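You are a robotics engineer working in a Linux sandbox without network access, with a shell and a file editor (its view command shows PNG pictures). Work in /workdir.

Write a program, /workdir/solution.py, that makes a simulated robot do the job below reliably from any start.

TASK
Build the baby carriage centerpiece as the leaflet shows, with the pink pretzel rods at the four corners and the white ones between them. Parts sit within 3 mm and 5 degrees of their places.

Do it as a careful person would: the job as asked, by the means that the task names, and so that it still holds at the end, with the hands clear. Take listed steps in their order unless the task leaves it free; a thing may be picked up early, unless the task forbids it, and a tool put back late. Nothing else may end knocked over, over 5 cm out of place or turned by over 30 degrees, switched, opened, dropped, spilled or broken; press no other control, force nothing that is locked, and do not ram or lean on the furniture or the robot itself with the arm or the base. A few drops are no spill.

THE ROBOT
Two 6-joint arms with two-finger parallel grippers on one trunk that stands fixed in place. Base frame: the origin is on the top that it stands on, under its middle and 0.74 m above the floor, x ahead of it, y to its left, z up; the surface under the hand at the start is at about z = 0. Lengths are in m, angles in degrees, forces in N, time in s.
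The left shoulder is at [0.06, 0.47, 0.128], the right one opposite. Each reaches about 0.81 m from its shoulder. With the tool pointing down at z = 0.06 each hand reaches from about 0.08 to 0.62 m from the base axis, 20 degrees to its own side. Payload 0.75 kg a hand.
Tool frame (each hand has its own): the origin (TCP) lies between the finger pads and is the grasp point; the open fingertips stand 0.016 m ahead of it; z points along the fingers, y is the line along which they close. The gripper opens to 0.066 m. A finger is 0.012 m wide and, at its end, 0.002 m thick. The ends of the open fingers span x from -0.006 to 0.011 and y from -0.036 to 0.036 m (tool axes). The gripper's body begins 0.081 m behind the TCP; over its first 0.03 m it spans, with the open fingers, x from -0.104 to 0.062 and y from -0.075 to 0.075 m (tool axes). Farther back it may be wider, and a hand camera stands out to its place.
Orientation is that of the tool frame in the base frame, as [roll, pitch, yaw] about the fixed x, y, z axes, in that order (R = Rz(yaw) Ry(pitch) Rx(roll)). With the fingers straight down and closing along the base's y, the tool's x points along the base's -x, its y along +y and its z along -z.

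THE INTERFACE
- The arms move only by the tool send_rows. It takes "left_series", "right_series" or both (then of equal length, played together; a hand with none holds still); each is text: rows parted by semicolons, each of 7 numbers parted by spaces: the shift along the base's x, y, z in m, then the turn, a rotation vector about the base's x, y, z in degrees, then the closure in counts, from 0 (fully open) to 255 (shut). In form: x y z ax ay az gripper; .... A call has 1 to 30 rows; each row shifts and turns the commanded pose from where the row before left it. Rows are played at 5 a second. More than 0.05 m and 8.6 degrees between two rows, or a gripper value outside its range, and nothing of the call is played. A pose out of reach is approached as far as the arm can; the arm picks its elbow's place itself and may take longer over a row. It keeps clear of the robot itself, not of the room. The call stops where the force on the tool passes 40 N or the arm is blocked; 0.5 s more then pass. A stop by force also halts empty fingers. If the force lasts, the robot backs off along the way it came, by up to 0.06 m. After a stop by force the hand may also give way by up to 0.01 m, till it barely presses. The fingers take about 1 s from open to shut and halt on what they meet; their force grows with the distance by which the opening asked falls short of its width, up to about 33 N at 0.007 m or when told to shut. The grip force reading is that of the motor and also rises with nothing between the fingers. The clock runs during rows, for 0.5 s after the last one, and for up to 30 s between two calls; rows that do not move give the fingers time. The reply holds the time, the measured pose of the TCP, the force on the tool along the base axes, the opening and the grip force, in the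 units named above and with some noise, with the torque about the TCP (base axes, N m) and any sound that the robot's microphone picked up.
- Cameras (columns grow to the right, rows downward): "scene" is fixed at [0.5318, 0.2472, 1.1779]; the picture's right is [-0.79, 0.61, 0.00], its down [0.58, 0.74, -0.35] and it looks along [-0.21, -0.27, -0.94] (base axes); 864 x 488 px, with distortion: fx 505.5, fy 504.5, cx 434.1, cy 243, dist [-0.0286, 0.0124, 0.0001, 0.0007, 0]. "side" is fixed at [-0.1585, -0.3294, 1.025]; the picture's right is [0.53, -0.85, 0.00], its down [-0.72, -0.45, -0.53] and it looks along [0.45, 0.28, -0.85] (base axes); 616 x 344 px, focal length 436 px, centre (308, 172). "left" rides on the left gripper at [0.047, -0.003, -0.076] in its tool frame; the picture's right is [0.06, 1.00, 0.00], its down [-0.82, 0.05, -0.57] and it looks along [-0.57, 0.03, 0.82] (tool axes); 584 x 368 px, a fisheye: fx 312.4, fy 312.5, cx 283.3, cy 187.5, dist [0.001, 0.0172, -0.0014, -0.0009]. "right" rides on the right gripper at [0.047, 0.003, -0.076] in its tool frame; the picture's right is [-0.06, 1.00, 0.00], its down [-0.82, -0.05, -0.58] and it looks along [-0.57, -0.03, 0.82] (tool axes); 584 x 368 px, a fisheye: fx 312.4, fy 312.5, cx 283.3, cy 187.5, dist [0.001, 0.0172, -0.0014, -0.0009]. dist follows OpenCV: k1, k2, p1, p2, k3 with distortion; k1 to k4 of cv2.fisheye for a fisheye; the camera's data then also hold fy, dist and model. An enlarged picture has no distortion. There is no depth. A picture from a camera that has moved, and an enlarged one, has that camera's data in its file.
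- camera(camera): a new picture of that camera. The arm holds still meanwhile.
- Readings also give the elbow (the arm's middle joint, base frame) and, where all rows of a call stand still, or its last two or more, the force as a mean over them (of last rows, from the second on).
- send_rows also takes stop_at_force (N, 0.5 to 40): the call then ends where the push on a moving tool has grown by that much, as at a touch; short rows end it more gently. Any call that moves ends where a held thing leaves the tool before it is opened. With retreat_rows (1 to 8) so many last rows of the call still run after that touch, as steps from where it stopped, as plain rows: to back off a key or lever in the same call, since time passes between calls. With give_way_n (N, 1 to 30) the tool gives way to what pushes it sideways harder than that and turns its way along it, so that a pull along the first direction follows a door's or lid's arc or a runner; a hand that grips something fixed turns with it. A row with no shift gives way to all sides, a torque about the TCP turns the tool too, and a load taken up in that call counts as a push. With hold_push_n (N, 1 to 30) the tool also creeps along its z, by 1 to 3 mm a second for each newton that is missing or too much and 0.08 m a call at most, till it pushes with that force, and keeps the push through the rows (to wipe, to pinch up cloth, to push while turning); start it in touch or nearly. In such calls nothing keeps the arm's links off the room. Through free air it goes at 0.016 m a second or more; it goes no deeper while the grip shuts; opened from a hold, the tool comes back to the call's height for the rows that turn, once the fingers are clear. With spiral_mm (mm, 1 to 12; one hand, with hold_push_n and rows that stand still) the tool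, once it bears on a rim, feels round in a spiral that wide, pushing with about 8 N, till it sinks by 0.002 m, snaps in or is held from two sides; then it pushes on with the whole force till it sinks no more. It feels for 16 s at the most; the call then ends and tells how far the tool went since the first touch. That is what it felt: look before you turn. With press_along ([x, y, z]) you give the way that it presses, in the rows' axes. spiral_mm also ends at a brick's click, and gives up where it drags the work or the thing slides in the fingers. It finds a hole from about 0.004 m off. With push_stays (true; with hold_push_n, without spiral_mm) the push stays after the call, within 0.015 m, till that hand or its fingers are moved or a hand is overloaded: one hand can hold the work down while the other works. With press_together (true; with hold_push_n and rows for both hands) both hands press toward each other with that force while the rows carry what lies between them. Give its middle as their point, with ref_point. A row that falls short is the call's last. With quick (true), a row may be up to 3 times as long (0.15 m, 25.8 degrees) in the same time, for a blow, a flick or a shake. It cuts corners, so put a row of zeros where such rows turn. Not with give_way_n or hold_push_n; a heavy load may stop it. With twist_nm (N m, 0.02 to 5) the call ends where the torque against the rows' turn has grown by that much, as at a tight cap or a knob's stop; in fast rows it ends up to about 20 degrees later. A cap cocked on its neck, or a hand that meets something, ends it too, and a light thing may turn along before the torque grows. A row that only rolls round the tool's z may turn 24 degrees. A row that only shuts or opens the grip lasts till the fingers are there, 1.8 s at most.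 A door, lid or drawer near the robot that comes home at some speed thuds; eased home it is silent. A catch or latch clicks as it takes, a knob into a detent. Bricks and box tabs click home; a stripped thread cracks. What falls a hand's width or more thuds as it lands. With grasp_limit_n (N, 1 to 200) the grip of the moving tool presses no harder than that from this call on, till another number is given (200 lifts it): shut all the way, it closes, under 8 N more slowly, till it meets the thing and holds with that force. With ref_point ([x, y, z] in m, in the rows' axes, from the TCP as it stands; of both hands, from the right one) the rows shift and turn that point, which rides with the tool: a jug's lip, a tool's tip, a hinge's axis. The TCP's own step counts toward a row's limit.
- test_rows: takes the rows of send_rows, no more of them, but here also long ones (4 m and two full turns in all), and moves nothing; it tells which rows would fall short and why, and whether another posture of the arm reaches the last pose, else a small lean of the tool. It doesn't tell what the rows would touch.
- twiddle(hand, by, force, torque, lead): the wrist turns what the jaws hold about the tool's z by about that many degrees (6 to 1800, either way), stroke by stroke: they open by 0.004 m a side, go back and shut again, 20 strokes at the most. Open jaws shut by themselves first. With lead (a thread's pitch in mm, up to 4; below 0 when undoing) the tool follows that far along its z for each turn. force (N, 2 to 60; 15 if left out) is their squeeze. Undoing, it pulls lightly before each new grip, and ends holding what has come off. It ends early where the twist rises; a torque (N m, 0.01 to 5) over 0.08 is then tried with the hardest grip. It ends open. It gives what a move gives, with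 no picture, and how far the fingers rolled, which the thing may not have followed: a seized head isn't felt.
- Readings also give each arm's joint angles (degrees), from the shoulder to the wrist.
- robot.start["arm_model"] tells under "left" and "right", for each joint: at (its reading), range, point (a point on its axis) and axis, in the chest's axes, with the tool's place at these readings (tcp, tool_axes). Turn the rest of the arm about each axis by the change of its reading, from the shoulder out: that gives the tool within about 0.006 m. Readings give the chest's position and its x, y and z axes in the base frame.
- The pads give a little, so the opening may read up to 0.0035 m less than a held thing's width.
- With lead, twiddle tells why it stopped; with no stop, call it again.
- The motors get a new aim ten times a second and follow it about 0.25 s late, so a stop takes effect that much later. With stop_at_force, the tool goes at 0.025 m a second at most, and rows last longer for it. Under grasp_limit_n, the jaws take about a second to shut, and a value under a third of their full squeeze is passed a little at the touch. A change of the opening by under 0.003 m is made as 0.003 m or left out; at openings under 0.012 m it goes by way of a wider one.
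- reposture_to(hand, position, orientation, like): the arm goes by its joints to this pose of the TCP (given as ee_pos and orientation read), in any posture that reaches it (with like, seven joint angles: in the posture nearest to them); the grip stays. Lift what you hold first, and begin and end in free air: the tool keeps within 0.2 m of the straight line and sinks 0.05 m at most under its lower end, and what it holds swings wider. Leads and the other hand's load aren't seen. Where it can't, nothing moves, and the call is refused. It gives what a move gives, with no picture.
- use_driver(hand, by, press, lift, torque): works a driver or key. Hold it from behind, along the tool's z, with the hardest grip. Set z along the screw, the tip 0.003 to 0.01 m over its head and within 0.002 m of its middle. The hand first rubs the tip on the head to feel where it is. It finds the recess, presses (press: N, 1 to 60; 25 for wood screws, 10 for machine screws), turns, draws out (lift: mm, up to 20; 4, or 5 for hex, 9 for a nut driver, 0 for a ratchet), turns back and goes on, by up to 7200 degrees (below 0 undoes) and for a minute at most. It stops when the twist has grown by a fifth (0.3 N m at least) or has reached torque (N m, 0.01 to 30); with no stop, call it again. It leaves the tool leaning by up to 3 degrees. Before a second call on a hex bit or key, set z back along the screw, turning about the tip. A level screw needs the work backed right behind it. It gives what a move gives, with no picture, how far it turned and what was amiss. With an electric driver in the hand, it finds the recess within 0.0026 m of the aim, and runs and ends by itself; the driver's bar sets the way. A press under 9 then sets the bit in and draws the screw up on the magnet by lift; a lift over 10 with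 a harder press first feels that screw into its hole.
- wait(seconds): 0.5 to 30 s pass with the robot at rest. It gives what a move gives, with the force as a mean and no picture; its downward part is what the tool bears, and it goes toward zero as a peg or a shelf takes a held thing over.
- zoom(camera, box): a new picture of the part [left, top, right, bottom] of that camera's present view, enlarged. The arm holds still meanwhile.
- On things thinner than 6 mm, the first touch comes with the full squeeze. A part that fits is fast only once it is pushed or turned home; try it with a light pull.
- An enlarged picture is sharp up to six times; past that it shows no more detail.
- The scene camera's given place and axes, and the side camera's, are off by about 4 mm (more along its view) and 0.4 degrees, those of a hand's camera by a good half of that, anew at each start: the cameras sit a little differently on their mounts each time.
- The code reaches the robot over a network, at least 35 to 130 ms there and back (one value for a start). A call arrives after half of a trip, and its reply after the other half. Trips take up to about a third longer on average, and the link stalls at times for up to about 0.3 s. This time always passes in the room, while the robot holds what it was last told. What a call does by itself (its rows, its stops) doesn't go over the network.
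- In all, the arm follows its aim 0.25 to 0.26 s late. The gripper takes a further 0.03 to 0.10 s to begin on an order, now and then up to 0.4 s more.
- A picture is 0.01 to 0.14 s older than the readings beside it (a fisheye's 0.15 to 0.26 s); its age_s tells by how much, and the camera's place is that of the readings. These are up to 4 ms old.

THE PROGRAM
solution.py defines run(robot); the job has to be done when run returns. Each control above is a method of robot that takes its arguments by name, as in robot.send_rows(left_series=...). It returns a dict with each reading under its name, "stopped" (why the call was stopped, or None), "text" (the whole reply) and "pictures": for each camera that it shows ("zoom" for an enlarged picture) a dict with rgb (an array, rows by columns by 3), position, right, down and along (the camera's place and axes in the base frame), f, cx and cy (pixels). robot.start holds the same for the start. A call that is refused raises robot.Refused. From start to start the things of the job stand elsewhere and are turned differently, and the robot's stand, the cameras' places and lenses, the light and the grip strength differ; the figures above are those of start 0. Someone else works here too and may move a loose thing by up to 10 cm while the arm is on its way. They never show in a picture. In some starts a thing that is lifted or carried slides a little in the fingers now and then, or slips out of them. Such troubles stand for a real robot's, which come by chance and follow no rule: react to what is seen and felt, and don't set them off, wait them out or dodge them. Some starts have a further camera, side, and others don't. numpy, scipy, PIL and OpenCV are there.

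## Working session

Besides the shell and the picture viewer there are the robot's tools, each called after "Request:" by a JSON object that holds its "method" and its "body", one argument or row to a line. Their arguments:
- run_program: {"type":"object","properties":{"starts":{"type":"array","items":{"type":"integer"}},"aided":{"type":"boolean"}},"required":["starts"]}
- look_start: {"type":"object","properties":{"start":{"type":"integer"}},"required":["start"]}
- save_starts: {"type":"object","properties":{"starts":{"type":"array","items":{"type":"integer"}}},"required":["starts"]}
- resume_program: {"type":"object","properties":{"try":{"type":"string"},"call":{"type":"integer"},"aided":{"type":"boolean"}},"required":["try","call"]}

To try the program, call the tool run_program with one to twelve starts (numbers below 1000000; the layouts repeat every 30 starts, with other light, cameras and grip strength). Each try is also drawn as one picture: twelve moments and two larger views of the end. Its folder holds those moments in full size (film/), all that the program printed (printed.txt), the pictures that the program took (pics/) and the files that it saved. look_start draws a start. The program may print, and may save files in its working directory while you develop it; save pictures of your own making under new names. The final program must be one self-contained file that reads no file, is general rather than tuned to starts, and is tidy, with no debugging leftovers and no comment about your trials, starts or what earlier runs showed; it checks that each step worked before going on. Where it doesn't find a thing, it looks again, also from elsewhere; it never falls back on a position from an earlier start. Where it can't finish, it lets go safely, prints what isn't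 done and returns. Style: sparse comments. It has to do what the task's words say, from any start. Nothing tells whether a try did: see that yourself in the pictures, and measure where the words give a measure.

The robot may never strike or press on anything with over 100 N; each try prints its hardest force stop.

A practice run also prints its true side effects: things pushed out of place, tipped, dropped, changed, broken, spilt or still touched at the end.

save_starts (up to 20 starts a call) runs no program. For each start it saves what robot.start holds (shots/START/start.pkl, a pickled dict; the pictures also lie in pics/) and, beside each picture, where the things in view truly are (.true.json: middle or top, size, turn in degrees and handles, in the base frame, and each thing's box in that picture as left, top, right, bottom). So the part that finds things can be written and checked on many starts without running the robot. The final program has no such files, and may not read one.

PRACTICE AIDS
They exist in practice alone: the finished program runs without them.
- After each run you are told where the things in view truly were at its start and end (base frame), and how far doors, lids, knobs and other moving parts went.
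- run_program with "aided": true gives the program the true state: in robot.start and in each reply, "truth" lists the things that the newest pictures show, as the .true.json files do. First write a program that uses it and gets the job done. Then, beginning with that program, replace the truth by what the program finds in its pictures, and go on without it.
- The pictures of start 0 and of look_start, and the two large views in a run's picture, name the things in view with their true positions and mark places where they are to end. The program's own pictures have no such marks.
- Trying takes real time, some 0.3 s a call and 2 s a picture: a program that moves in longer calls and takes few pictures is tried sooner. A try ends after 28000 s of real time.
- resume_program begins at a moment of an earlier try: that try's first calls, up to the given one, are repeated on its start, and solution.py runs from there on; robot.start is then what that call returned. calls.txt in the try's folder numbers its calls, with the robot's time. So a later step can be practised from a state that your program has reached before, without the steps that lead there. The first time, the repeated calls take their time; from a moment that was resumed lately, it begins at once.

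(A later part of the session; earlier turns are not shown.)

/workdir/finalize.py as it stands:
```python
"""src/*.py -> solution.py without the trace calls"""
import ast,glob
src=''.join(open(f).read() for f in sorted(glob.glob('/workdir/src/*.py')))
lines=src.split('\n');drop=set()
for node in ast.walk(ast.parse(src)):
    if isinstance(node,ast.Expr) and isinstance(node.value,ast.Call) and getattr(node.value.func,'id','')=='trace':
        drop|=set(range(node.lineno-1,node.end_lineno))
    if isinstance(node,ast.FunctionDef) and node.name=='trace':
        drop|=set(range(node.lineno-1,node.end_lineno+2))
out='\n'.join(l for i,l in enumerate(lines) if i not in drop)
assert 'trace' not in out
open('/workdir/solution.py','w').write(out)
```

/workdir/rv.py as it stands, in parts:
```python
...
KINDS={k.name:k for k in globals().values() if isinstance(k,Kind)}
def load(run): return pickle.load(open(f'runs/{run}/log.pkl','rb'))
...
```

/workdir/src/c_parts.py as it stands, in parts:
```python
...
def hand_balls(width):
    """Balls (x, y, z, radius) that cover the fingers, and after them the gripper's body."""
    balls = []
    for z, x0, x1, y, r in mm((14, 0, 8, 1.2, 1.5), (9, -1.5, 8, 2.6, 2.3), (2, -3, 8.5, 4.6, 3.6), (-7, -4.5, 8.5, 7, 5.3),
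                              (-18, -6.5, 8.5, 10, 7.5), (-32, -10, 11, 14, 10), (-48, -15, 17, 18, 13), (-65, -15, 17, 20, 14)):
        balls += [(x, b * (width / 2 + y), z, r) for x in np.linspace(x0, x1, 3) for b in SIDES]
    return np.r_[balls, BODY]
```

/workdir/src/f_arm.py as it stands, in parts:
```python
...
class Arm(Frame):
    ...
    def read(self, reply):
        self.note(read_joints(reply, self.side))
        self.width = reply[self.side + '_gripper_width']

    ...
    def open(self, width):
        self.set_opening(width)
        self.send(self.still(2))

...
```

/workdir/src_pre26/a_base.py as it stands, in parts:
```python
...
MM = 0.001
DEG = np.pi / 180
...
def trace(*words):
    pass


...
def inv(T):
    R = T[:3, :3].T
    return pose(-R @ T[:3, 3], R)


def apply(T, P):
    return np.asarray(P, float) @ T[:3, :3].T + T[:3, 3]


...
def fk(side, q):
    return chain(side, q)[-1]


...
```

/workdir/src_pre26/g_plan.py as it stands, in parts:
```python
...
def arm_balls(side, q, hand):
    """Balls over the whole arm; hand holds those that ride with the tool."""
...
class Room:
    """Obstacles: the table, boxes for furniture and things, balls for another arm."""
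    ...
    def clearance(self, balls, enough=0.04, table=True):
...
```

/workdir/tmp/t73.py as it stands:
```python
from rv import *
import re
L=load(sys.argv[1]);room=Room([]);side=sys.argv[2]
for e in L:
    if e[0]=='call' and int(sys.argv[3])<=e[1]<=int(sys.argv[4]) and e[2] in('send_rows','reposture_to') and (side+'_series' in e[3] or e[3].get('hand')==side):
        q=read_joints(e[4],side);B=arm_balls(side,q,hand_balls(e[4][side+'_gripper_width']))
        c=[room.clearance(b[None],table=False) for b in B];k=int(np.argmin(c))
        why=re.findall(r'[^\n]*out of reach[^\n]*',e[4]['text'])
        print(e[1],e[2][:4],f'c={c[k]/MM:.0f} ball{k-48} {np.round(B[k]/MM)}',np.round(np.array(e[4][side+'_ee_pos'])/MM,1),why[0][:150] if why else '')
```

```bash
cd /workdir && awk '$1>=362 && $1<=530' runs/026_start120/trace.txt | grep -v "rethink\|close in" | cut -c1-150
```

```text
362 558s watch [0.7  0.85] [0.73 0.78] [0.29 0.68] 0.16 [-0.02  0.19  0.02]
365 563s inspect wheel True [-0.14 -0.91  0.94 -0.94 -0.13 -0.01] 1.31 0.94 doubt 0.41
365 563s plan wheel left 0.98 [-56.  56.  30.] tilt 35.0
376 586s gripped wheel 54.0 [ 0.14  0.51 -0.18 -0.04 -0.07 -0.19]
377 589s lifted 54.0
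377 589s vantage right [-0.06 -0.21  0.15] hidden 0.0 score 0.42
383 614s watch [0.69] [0.85] [36.92  2.9 ] 0.51 [1.13 0.06 2.36]
387 616s watch [0.56 0.93 0.82] [0.81 0.   0.83] [32.66  1.14] 0.2 [ 0.71 -0.07 -0.23]
390 621s watch [0.54] [0.82] [26.18  2.23] 0.2 [-0.08  0.11  0.01]
392 625s watch [0.61] [0.81] [16.23  1.58] 0.32 [ 0.05 -0.14 -3.51]
392 625s peck 0 [0. 0. 0.] -5.77
394 628s watch [0.56] [0.84] [3.94 0.96] 0.29 [ 0.55  0.13 -0.88]
396 631s watch [0.58] [0.84] [3.78 0.86] 0.31 [ 0.22  0.06 -1.07]
398 634s watch [0.55] [0.83] [3.97 0.81] 0.29 [ 0.12  0.03 -1.44]
400 637s watch [0.56] [0.83] [3.63 0.6 ] 0.3 [ 0.2  -0.14 -0.91]
401 641s vantage right [-0.29 -0.08  0.11] hidden 0.07 score 1.89
406 666s watch [0.62] [0.83] [38.43  2.49] 0.51 [-0.02  0.18 -1.06]
409 668s JUMPED
410 668s watch [0.62 0.92 0.82] [0.81 1.   0.87] [27.9   1.43] 0.27 [-0.86  0.15  0.86]
413 673s watch [0.58] [0.8] [26.46  1.  ] 0.17 [ 1.53 -0.05  0.41]
415 676s watch [0.59] [0.82] [17.26  1.23] 0.34 [-0.43  0.23 -1.87]
415 676s peck 1 [-1.07  0.   -1.17] -4.74
417 679s watch [0.58] [0.83] [3.33 0.83] 0.3 [ 0.16  0.05 -0.87]
419 681s watch [0.55] [0.85] [3.44 0.68] 0.3 [-0.15 -0.13 -1.5 ]
421 685s watch [0.57] [0.84] [3.41 0.63] 0.3 [ 0.22  0.03 -1.08]
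423 687s watch [0.55] [0.85] [3.08 0.54] 0.31 [-0.01 -0.15 -0.83]
424 692s vantage right [-0.   -0.26  0.18] hidden 0.0 score 2.3
427 704s watch [0.6] [0.8] [38.63  0.63] 0.48 [-0.05 -0.05 -1.14]
430 707s JUMPED
431 707s watch [0.59 0.91 0.76] [0.8  1.   0.83] [27.11  0.71] 0.26 [-0.52  0.39  0.45]
433 710s watch [0.58] [0.82] [26.26  2.3 ] 0.17 [ 1.43 -0.16  0.16]
435 714s watch [0.6] [0.81] [22.96  0.57] 0.38 [-0.96  0.19 -2.61]
435 714s peck 2 [-2.17  0.   -1.36] 0.96
438 718s watch [0.61] [0.8] [25.12  1.41] 0.3 [-0.25 -0.19 -0.12]
440 721s watch [0.58] [0.8] [24.65  3.02] 0.44 [-0.01  0.43 -2.48]
440 721s peck 3 [-2.41  0.   -2.21] 2.65
442 723s watch [0.58] [0.81] [26.06  0.84] 0.32 [ 0.03  0.18 -0.18]
444 726s watch [0.58] [0.82] [23.58  0.88] 0.39 [ 0.73  0.39 -2.93]
444 726s peck 4 [-0.91  0.   -2.37] 1.58
447 730s watch [0.59] [0.81] [25.61  1.55] 0.31 [-0.04  0.1  -0.03]
449 733s watch [0.58] [0.81] [24.92  0.8 ] 0.41 [ 0.23  0.32 -3.03]
449 733s peck 5 [-1.06  0.   -3.14] 2.92
450 736s vantage right [ 0.07 -0.25  0.18] hidden 0.0 score 2.31
453 742s watch [0.72 0.6 ] [0.64 0.79] [35.22  2.41] 0.24 [-0.17  0.45 -1.99]
457 747s watch [0.73 0.58] [0.79 0.78] [30.12  0.64] 0.18 [-0.38  0.1  -0.02]
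461 751s watch [0.76 0.56] [0.79 0.78] [25.6   1.67] 0.16 [-0.14 -0.05 -0.09]
464 754s watch [0.76 0.54] [0.82 0.79] [20.72  1.63] 0.16 [-2.28  0.3  -1.11]
464 754s peck 6 [-0.96  0.   -3.77] -1.28
468 758s watch [0.76 0.58] [0.74 0.79] [24.74  1.5 ] 0.15 [-0.13  0.18  0.15]
471 762s watch [0.75 0.55] [0.72 0.79] [22.06  3.05] 0.15 [ 0.26  0.44 -1.29]
471 762s peck 7 [-0.09  0.   -3.73] 0.06
475 766s watch [0.74 0.55] [0.73 0.79] [25.75  2.57] 0.15 [-0.01 -0.16 -0.1 ]
478 769s watch [0.78 0.54] [0.75 0.79] [21.17  1.8 ] 0.15 [-0.11  0.33 -1.12]
478 769s peck 8 [ 1.3  0.  -4. ] -0.83
481 772s watch [0.74 0.55] [0.73 0.79] [25.26  1.76] 0.14 [-0.19  0.07 -0.23]
484 775s watch [0.77 0.54] [0.71 0.79] [21.31  1.81] 0.15 [-0.02  0.32 -0.89]
484 775s peck 9 [ 1.6  0.  -3.5] -0.69
485 778s TROUBLE the wheel does not go in
485 778s plan wheel left 1.21 [-56.  56.  30.] tilt 35.56
485 778s vantage right [ 0.06 -0.25  0.18] hidden 0.0 score -0.16
488 783s watch [0.65 0.54] [0.69 0.81] [38.02  1.49] 0.16 [ 0.14 -0.13 -0.04]
491 786s watch [0.69 0.57] [0.72 0.81] [30.9   0.15] 0.15 [ 0.03  0.06 -0.07]
494 788s watch [0.72 0.54] [0.71 0.8 ] [25.87  2.24] 0.13 [-0.13 -0.06 -0.24]
497 791s watch [0.75 0.51] [0.74 0.8 ] [15.1   0.33] 0.14 [-0.03  0.06 -0.41]
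497 791s peck 0 [0. 0. 0.] -6.9
500 795s watch [0.71 0.48] [0.71 0.8 ] [0.21 0.32] 0.11 [ 0.   -0.03 -0.37]
503 800s inspect wheel True [-0.05  0.6   0.42  0.22  0.23  0.39] 0.74 0.45 doubt 0.36
508 800s shove [ 0.26 -0.03] -135.0 right deck [ 2.74 12.    2.74 12.    0.    0.31  0.64  0.64  1.01  1.96  0.4   1.09  1.79  3.42  0.78] [0.97 1.5  
524 871s gripped deck 21.5 [-0.4  -0.31 -0.47 -0.15  0.09 -0.05]
529 886s shoved [ 0.53  3.84 -0.01 -0.01  0.01 -1.93]
```

```bash
cd /workdir && awk '$1>=425 && $1<=600' runs/026_start138/trace.txt | grep -v "rethink\|close in\|vantage" | cut -c1-150; ./py tmp/t73.py 026_start138 left 505 545 | cut -c1-220
```

```text
425 717s watch [0.7] [0.85] [0.59 0.38] 0.28 [-0.18 -0.23  0.25]
428 721s inspect wheel True [ 0.14  1.49  1.16 -0.28 -0.25  0.04] 1.89 0.29 doubt 0.36
428 721s plan wheel left 3.12 [ 56. -56.  30.] tilt 35.0
438 738s gripped wheel 54.0 [ 0.32  0.81 -0.82 -0.1   0.08  0.1 ]
439 741s lifted 54.0
446 764s watch [0.75 0.68] [0.69 0.85] [38.49  2.86] 0.26 [-0.35  0.17  0.97]
450 768s watch [0.68 0.63] [0.75 0.87] [29.13  1.18] 0.18 [ 0.37  0.02 -0.34]
454 772s watch [0.67 0.63] [0.74 0.86] [24.32  3.01] 0.16 [ 0.33 -0.25 -0.01]
457 775s watch [0.72 0.58] [0.72 0.85] [13.01  0.26] 0.16 [-0.55  0.04  0.27]
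457 775s peck 0 [0. 0. 0.] -8.99
460 778s watch [0.66 0.57] [0.83 0.85] [3.06 1.44] 0.13 [ 0.07  0.22 -0.09]
463 781s watch [0.64 0.58] [0.79 0.84] [3.24 0.84] 0.13 [ 0.31  0.03 -0.09]
466 784s watch [0.65 0.59] [0.8  0.86] [3.3  0.83] 0.13 [-0.18 -0.16 -1.  ]
469 786s watch [0.64 0.57] [0.78 0.84] [3.17 0.84] 0.12 [ 0.28  0.06 -0.11]
472 791s watch [0.77 0.67] [0.7  0.86] [38.36  1.08] 0.19 [ 1.26 -0.56 -1.03]
475 794s watch [0.67 0.65] [0.67 0.84] [29.76  1.36] 0.15 [-0.16 -0.12  0.43]
479 797s watch [0.7  0.61] [0.72 0.85] [24.75  4.58] 0.14 [ 0.34 -0.4   0.24]
483 801s watch [0.68 0.62] [0.7  0.85] [24.87  4.15] 0.13 [ 0.34 -0.33  0.19]
486 805s watch [0.66 0.61] [0.75 0.83] [16.16  0.98] 0.14 [-0.31  0.2  -1.27]
486 805s peck 1 [1.88 0.   0.03] -5.84
489 808s watch [0.65 0.58] [0.73 0.81] [3.29 0.92] 0.12 [-0.49  0.43 -0.19]
492 811s watch [0.64 0.59] [0.74 0.82] [3.45 0.74] 0.12 [-0.14 -0.09 -0.37]
495 814s watch [0.63 0.6 ] [0.75 0.81] [3.6  0.83] 0.12 [ 0.02 -0.09 -0.86]
498 816s watch [0.63 0.59] [0.74 0.79] [3.62 0.94] 0.12 [-0.18  0.11 -0.89]
502 832s watch [0.68] [0.84] [39.59  1.45] 0.34 [ 0.65 -0.29 -2.67]
504 835s watch [0.64] [0.85] [31.6   1.27] 0.26 [-0.12 -0.36 -0.17]
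507 838s watch [0.65] [0.85] [26.43  5.19] 0.22 [-0.18 -0.14 -0.21]
510 842s watch [0.64] [0.86] [25.83  4.79] 0.19 [-0.02 -0.25 -0.11]
512 845s watch [0.64] [0.84] [21.95  1.01] 0.32 [ 0.14 -0.12 -3.99]
512 845s peck 2 [3.49 0.   0.57] -0.05
515 849s watch [0.65] [0.84] [26.31  3.86] 0.25 [-0.17 -0.13 -0.22]
517 852s watch [0.62] [0.83] [24.02  1.61] 0.35 [-0.08  0.23 -3.97]
517 852s peck 3 [ 4.    0.   -0.33] 2.02
518 854s sidestep left [0. 0. 1.]
521 856s watch [0.63] [0.84] [26.87  4.51] 0.26 [-1.53  0.8  -3.  ]
523 858s sidestep left [0. 0. 1.]
527 863s TROUBLE the left arm is held up
527 863s plan wheel left 3.07 [ 56. -56.  30.] tilt 35.01
533 883s JUMPED
533 883s watch [0.67 0.6 ] [0.58 0.   1.  ] [32.22  4.17] 0.25 [-0.28 -1.19  0.98]
536 889s watch [0.65 0.56] [0.68 0.84] [30.31  1.56] 0.16 [0.15 0.01 0.24]
540 892s watch [0.64 0.5 ] [0.7  0.84] [25.43  2.3 ] 0.14 [-0.04  0.16  0.14]
544 896s watch [0.64 0.49] [0.71 0.85] [26.17  2.02] 0.13 [-0.22 -0.31 -0.08]
547 900s watch [0.61 0.49] [0.73 0.84] [12.13  0.93] 0.12 [ 0.51 -0.23 -0.12]
547 900s peck 0 [0. 0. 0.] -9.87
550 903s watch [0.68 0.5 ] [0.75 0.82] [0.79 1.  ] 0.11 [-0.56 -0.24  0.12]
554 910s inspect wheel True [ 0.16  1.91  1.5  -0.6   0.2   0.27] 2.43 0.66 doubt 0.36
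558 918s inspect wheel True [-0.23  0.95  0.1   0.59  0.38 -0.31] 0.98 0.67 doubt 0.13
563 918s shove [ 0.22 -0.03] -171.0 right deck [12.    0.36  0.    0.    0.03  0.07  0.    0.05  0.2   0.83  0.3 ] [2.72 0.   0.   0.   0.01 0.15 0.  
578 977s gripped deck 21.5 [-1.01  0.38 -3.03  0.43 -0.4  -0.03]
583 987s shoved [-4.35  1.39  0.   -0.01 -0.02  0.97]
586 995s inspect wheel True [ 1.05  0.53  0.55  0.19 -0.53 -0.2 ] 1.29 0.28 doubt 0.21
591 1011s inspect wheel True [-0.86 -1.34  1.2  -0.   -0.36 -0.11] 2.0 0.11 doubt 0.16
596 1024s inspect wheel True [ 0.6   2.86 -0.22  0.28  0.35 -0.11] 2.93 0.3 doubt 0.19
598 1024s inspect wheel True [ 0.39  2.85  0.19  0.23  0.4  -0.25] 2.89 0.34 doubt 0.19
600 1024s inspect wheel True [-0.32 14.58 -0.68 -4.62  0.01  0.71] 14.6 4.67 doubt 0.29
505 send c=-1 ball5 [49. 74. 94. 27.] [148.   38.4  41.7] 
506 send c=-2 ball5 [50. 73. 94. 27.] [148.2  37.6  41.8] 
508 send c=-3 ball5 [51. 72. 94. 27.] [149.5  37.6  41.6] 
509 send c=-2 ball5 [50. 72. 95. 27.] [148.8  36.9  42. ] 
511 send c=-10 ball5 [54. 58. 92. 27.] [153.4  23.   39.6] 
513 send c=-10 ball5 [46. 52. 92. 27.] [147.   25.   39.8] 
514 send c=-9 ball5 [45. 52. 93. 27.] [146.5  24.3  40.5] 
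516 send c=-11 ball5 [48. 38. 91. 27.] [149.6  10.7  38.3] 
518 send c=-11 ball5 [48. 37. 91. 27.] [149.3  10.6  38.9] left hand out of reach, approached as far as the arm can: row 2 (row 2: the arm would meet the robot's body; short by 0.004 m and 3.0 degrees)
519 send c=-6 ball5 [47. 37. 96. 27.] [148.7  13.4  43.3] 
520 send c=-4 ball5 [46. 36. 98. 27.] [148.   12.5  44.6] 
522 repo c=-4 ball5 [46. 36. 98. 27.] [147.9  12.4  45. ] 
523 send c=-5 ball5 [45. 34. 97. 27.] [147.1  10.9  43.9] left hand out of reach, approached as far as the arm can: row 2 (row 2: the arm would meet the robot's body; short by 0.004 m and 2.0 degrees)
524 send c=-4 ball5 [ 44.  34. 101.  27.] [146.4  13.   48.1] 
525 send c=-4 ball5 [ 44.  33. 102.  27.] [146.2  12.7  49.2] 
526 repo c=-4 ball5 [ 44.  33. 103.  27.] [146.1  12.5  49.4] 
527 send c=-7 ball0 [ 42.  23. 112.  27.] [142.1  21.4  49.2] 
530 send c=39 ball-7 [ 95.  38. 110.  13.] [152.2  19.   78.3] 
531 send c=26 ball-1 [90. 46. 97. 14.] [152.1  18.3  51.4] 
534 send c=24 ball-1 [91. 46. 92. 14.] [153.   16.8  47.5] 
537 send c=27 ball-1 [93. 42. 95. 14.] [155.   13.   49.5] 
538 send c=27 ball-1 [93. 41. 95. 14.] [155.1  12.1  49.7] 
541 send c=28 ball-1 [94. 41. 96. 14.] [155.3  11.7  50.8] 
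542 send c=29 ball-1 [95. 42. 95. 14.] [156.   13.3  49.5] 
545 send c=33 ball-1 [101.  29.  93.  14.] [162.7  -0.4  47.9] 
```

```bash
cd /workdir && cat > tmp/t75.py <<'E'
from rv import *
import re
# every wheel push: how far out it ended, and the fingers' model clearance from the carriage
for run in sys.argv[1:]:
    L=load(run);tr=open(f'runs/{run}/trace.txt').read().split('\n');kind=None;o=[];state=0
    F=[e for e in L if e[0]=='fit' and e[2]['kind']=='wheel']
    for l in tr:
        m=re.match(r'(\d+) \d+s (plan|touch up) ([a-z ]+?) (left|right|[-\d])',l)
        if m: kind=m[3];state=int(m[2]!='plan')*2
        elif kind=='wheel' and ' peck ' in l: state=int(float(l.split()[-1])<-3)
        elif kind=='wheel' and ' watch ' in l and state:
            if state==2: state=1;continue
            n=int(l.split()[0]);f=[e for e in F if e[1]<=n][-1][2];out=float(re.findall(r'\[([^\]]*)\]',l)[2].split()[0]);state=0
            side=min(f['arms'],key=lambda s:np.linalg.norm(fk(s,f['arms'][s][0])[:3,3]-f['T'][:3,3]));a=f['arms'][side];T=fk(side,a[0]+a[1])
            C=[X for nm,X in f['things'] if nm=='chassis'][0].astype(float);W=inv(C)@f['T'];H=inv(C)@T;b=np.sign(W[1,3])
            room=Room([(KINDS[nm],X.astype(float)) for nm,X in f['things'] if nm in('chassis','long panel','deck')])
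            B=arm_balls(side,a[0]+a[1],hand_balls(a[2]))[:66];c=[room.clearance(x[None],table=False) for x in B];k=int(np.argmin(c))
            P=(inv(T)@f['T'])[:3,3]/MM
            print(f"{run[4:]} {n} out {out:5.1f} clear {c[k]/MM:5.1f} ball {k} at {np.round(apply(inv(C),B[k,:3])/MM)} wide-in {H[1,0]*b>0} tilt {np.arccos(-H[2,2])/DEG:.0f} in hand {P.round(1)} dz {W[2,3]/MM-30:.1f}")
E
./py tmp/t75.py $(ls runs | grep -E '^02[46]_') > tmp/o75.txt; sort -k4 -n -r tmp/o75.txt | head -24; echo; sort -k6 -n tmp/o75.txt | head -30; wc -l tmp/o75.txt
```

```text
start138 721 out   9.4 clear   6.6 ball 61 at [-126.   68.  145.] wide-in True tilt 47 in hand [ 2.3 -2.2  7.3] dz -1.6
start138 652 out   7.7 clear   5.6 ball 61 at [-128.   61.  146.] wide-in True tilt 46 in hand [ 2.5 -2.2  7.4] dz -0.3
start138 682 out   6.6 clear   6.9 ball 61 at [-124.   71.  146.] wide-in True tilt 48 in hand [-0.4 -2.1  7.3] dz -0.0
start138 423 out   4.3 clear   4.9 ball 7 at [-26. -54.  33.] wide-in True tilt 35 in hand [3.9 0.1 8.9] dz 0.2
start120 394 out   3.9 clear   5.6 ball 6 at [-26.  55.  34.] wide-in True tilt 36 in hand [3.7 0.  9.7] dz 0.8
start90 413 out   3.7 clear   7.5 ball 7 at [25. 57. 33.] wide-in True tilt 33 in hand [1.5 0.1 8.7] dz 1.1
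start90 486 out   3.5 clear   7.1 ball 7 at [25. 56. 32.] wide-in True tilt 33 in hand [1.4 0.  8.6] dz 0.9
start138 489 out   3.3 clear  -4.5 ball 48 at [ 153. -113.   95.] wide-in True tilt 44 in hand [ 4.3  0.1 10.8] dz -0.3
start120 417 out   3.3 clear   5.1 ball 6 at [-26.  55.  34.] wide-in True tilt 36 in hand [3.7 0.  9.7] dz 0.7
start138 460 out   3.1 clear   4.3 ball 0 at [ 31. -54.  45.] wide-in True tilt 45 in hand [ 4.3  0.1 10.8] dz 0.6
start90 384 out   3.0 clear   6.5 ball 7 at [25. 56. 34.] wide-in True tilt 34 in hand [1.6 0.1 8.9] dz 1.6
start120 612 out   3.0 clear   5.3 ball 6 at [ 27. -55.  35.] wide-in True tilt 46 in hand [3.7 0.  9.7] dz 0.5
start90 464 out   2.9 clear   7.5 ball 6 at [84. 57. 32.] wide-in True tilt 33 in hand [1.4 0.1 8.8] dz 1.0
start123 326 out   2.9 clear   5.4 ball 4 at [-28. -53.  32.] wide-in False tilt 46 in hand [ 3.   0.2 10.7] dz 0.9
start121 589 out   2.9 clear   4.5 ball 6 at [ 25. -55.  38.] wide-in True tilt 34 in hand [ 6.1  0.  13.7] dz -0.1
start99 393 out   2.8 clear   8.6 ball 0 at [ 28. -57.  32.] wide-in True tilt 48 in hand [ 2.4  0.  15. ] dz -0.2
start90 440 out   2.8 clear   7.5 ball 7 at [25. 57. 33.] wide-in True tilt 33 in hand [1.4 0.1 8.9] dz 0.9
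start120 588 out   2.7 clear   5.3 ball 6 at [ 27. -55.  34.] wide-in True tilt 46 in hand [3.8 0.  9.9] dz -0.4
start99 426 out   2.6 clear   8.3 ball 0 at [ 28. -57.  33.] wide-in True tilt 48 in hand [ 2.4  0.  15. ] dz 0.5
start90 323 out   2.6 clear   2.7 ball 6 at [-26.  52.  35.] wide-in True tilt 36 in hand [5.2 0.  8.9] dz 0.8
start123 363 out   2.5 clear   2.3 ball 6 at [ 26. -52.  35.] wide-in True tilt 35 in hand [5.6 0.1 9.3] dz 1.1
start94 518 out   2.4 clear  -3.5 ball 48 at [-153.  109.   95.] wide-in True tilt 45 in hand [4.9 0.1 9.3] dz 0.3
start94 493 out   2.4 clear   2.0 ball 0 at [-31.  51.  43.] wide-in True tilt 45 in hand [4.8 0.1 9.4] dz -0.0
start123 544 out   2.4 clear   4.4 ball 7 at [25. 54. 35.] wide-in True tilt 37 in hand [3.5 0.1 9.5] dz 1.6

start138 489 out   3.3 clear  -4.5 ball 48 at [ 153. -113.   95.] wide-in True tilt 44 in hand [ 4.3  0.1 10.8] dz -0.3
start94 518 out   2.4 clear  -3.5 ball 48 at [-153.  109.   95.] wide-in True tilt 45 in hand [4.9 0.1 9.3] dz 0.3
start138 627 out   0.3 clear  -0.2 ball 1 at [ 83. -49.  44.] wide-in True tilt 52 in hand [ 3.7  0.  10.1] dz -0.3
start100 468 out   1.2 clear  -0.1 ball 58 at [ -6.  69. 117.] wide-in False tilt 45 in hand [ 2.3 -0.1  9.1] dz -0.4
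start94 415 out   0.3 clear   0.3 ball 10 at [-26. -50.  36.] wide-in False tilt 46 in hand [1.  0.  8.1] dz 1.3
start107 600 out   0.3 clear   0.8 ball 58 at [ -6.  69. 119.] wide-in False tilt 45 in hand [ 2.9 -0.3 10.3] dz 1.3
start125 402 out   0.9 clear   0.9 ball 4 at [31. 50. 42.] wide-in False tilt 45 in hand [3.3 0.2 9. ] dz -0.6
start125 470 out   0.8 clear   0.9 ball 5 at [-32.  50.  44.] wide-in False tilt 52 in hand [ 3.   0.1 10.1] dz -0.9
start104 789 out   0.4 clear   1.1 ball 11 at [85. 51. 36.] wide-in False tilt 45 in hand [1.5 0.1 8.5] dz 1.8
start96 668 out   0.9 clear   1.1 ball 58 at [  5. -70. 117.] wide-in False tilt 45 in hand [3.4 0.1 9.1] dz 1.1
start90 602 out   1.4 clear   1.2 ball 0 at [ 31. -51.  43.] wide-in True tilt 45 in hand [ 5.  -0.   8.8] dz 0.3
start94 454 out   0.2 clear   1.2 ball 6 at [84. 51. 35.] wide-in True tilt 36 in hand [ 5.3  0.1 10. ] dz 0.3
start120 714 out  -0.2 clear   1.3 ball 10 at [26. 52. 37.] wide-in False tilt 46 in hand [1.3 0.  9.6] dz 1.8
start94 357 out   0.2 clear   1.5 ball 12 at [ 24. -53.  40.] wide-in True tilt 35 in hand [5.5 0.1 8.6] dz -0.0
start91 604 out   0.4 clear   1.6 ball 58 at [-56.  70. 130.] wide-in False tilt 35 in hand [3.5 0.1 9.8] dz 0.1
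start92 448 out   0.4 clear   1.6 ball 7 at [ 86. -52.  35.] wide-in True tilt 36 in hand [ 3.9 -0.1  9.6] dz 1.5
start100 437 out   1.0 clear   1.7 ball 1 at [31. 51. 44.] wide-in True tilt 45 in hand [4.5 0.1 9.9] dz 0.1
start121 417 out   0.2 clear   1.8 ball 5 at [84. 51. 35.] wide-in False tilt 44 in hand [ 0.2  0.1 13.8] dz -0.3
start100 409 out   1.8 clear   1.9 ball 1 at [31. 51. 43.] wide-in True tilt 46 in hand [4.4 0.1 8.9] dz 0.2
start109 468 out   0.8 clear   1.9 ball 1 at [-80.  51.  44.] wide-in True tilt 52 in hand [4.4 0.  9.7] dz -0.2
start127 487 out   0.6 clear   1.9 ball 58 at [ 56. -70. 131.] wide-in False tilt 35 in hand [ 3.5  0.1 10. ] dz 0.8
start122 624 out   0.1 clear   2.0 ball 4 at [ 81. -52.  42.] wide-in False tilt 45 in hand [ 5.8 -0.1  8.1] dz 0.6
start131 440 out   0.8 clear   2.0 ball 1 at [31. 52. 44.] wide-in True tilt 45 in hand [4.1 0.1 9.2] dz 0.4
start135 434 out   0.3 clear   2.0 ball 7 at [-86.  51.  34.] wide-in True tilt 35 in hand [4.2 0.  9. ] dz 1.0
start138 403 out   0.8 clear   2.0 ball 7 at [-27. -52.  38.] wide-in True tilt 35 in hand [ 6.7  0.1 13.4] dz 0.3
start94 493 out   2.4 clear   2.0 ball 0 at [-31.  51.  43.] wide-in True tilt 45 in hand [4.8 0.1 9.4] dz -0.0
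start91 443 out   0.2 clear   2.1 ball 4 at [-28. -51.  36.] wide-in False tilt 44 in hand [ 1.1  0.  13.9] dz 0.8
start107 547 out   1.5 clear   2.2 ball 7 at [27. 52. 35.] wide-in True tilt 45 in hand [ 5.2 -0.   9. ] dz 0.4
start123 471 out   0.2 clear   2.2 ball 7 at [-86.  52.  38.] wide-in True tilt 34 in hand [ 6.1  0.1 13.4] dz 0.4
start130 297 out   0.9 clear   2.2 ball 6 at [-28.  52.  35.] wide-in True tilt 36 in hand [5.5 0.1 9.1] dz 0.4
154 tmp/o75.txt
```

```bash
cd /workdir && wc -l src/*.py && cat build.sh
```

```text
   151 src/a_base.py
   360 src/b_vision.py
   315 src/c_parts.py
    86 src/d_search.py
   134 src/e_belief.py
   197 src/f_arm.py
   179 src/g_plan.py
   399 src/h_world.py
   704 src/i_job.py
    16 src/j_run.py
  2541 total
#!/bin/bash
# ./build.sh [experiment file]: dev build; ./build.sh final: clean build
cd /workdir
if [ "$1" = final ]; then python3 finalize.py; else cat src/*.py tmp/devhead.py $1 > solution.py; fi
python3 -c "import ast;ast.parse(open('/workdir/solution.py').read())" && wc -l solution.py
```

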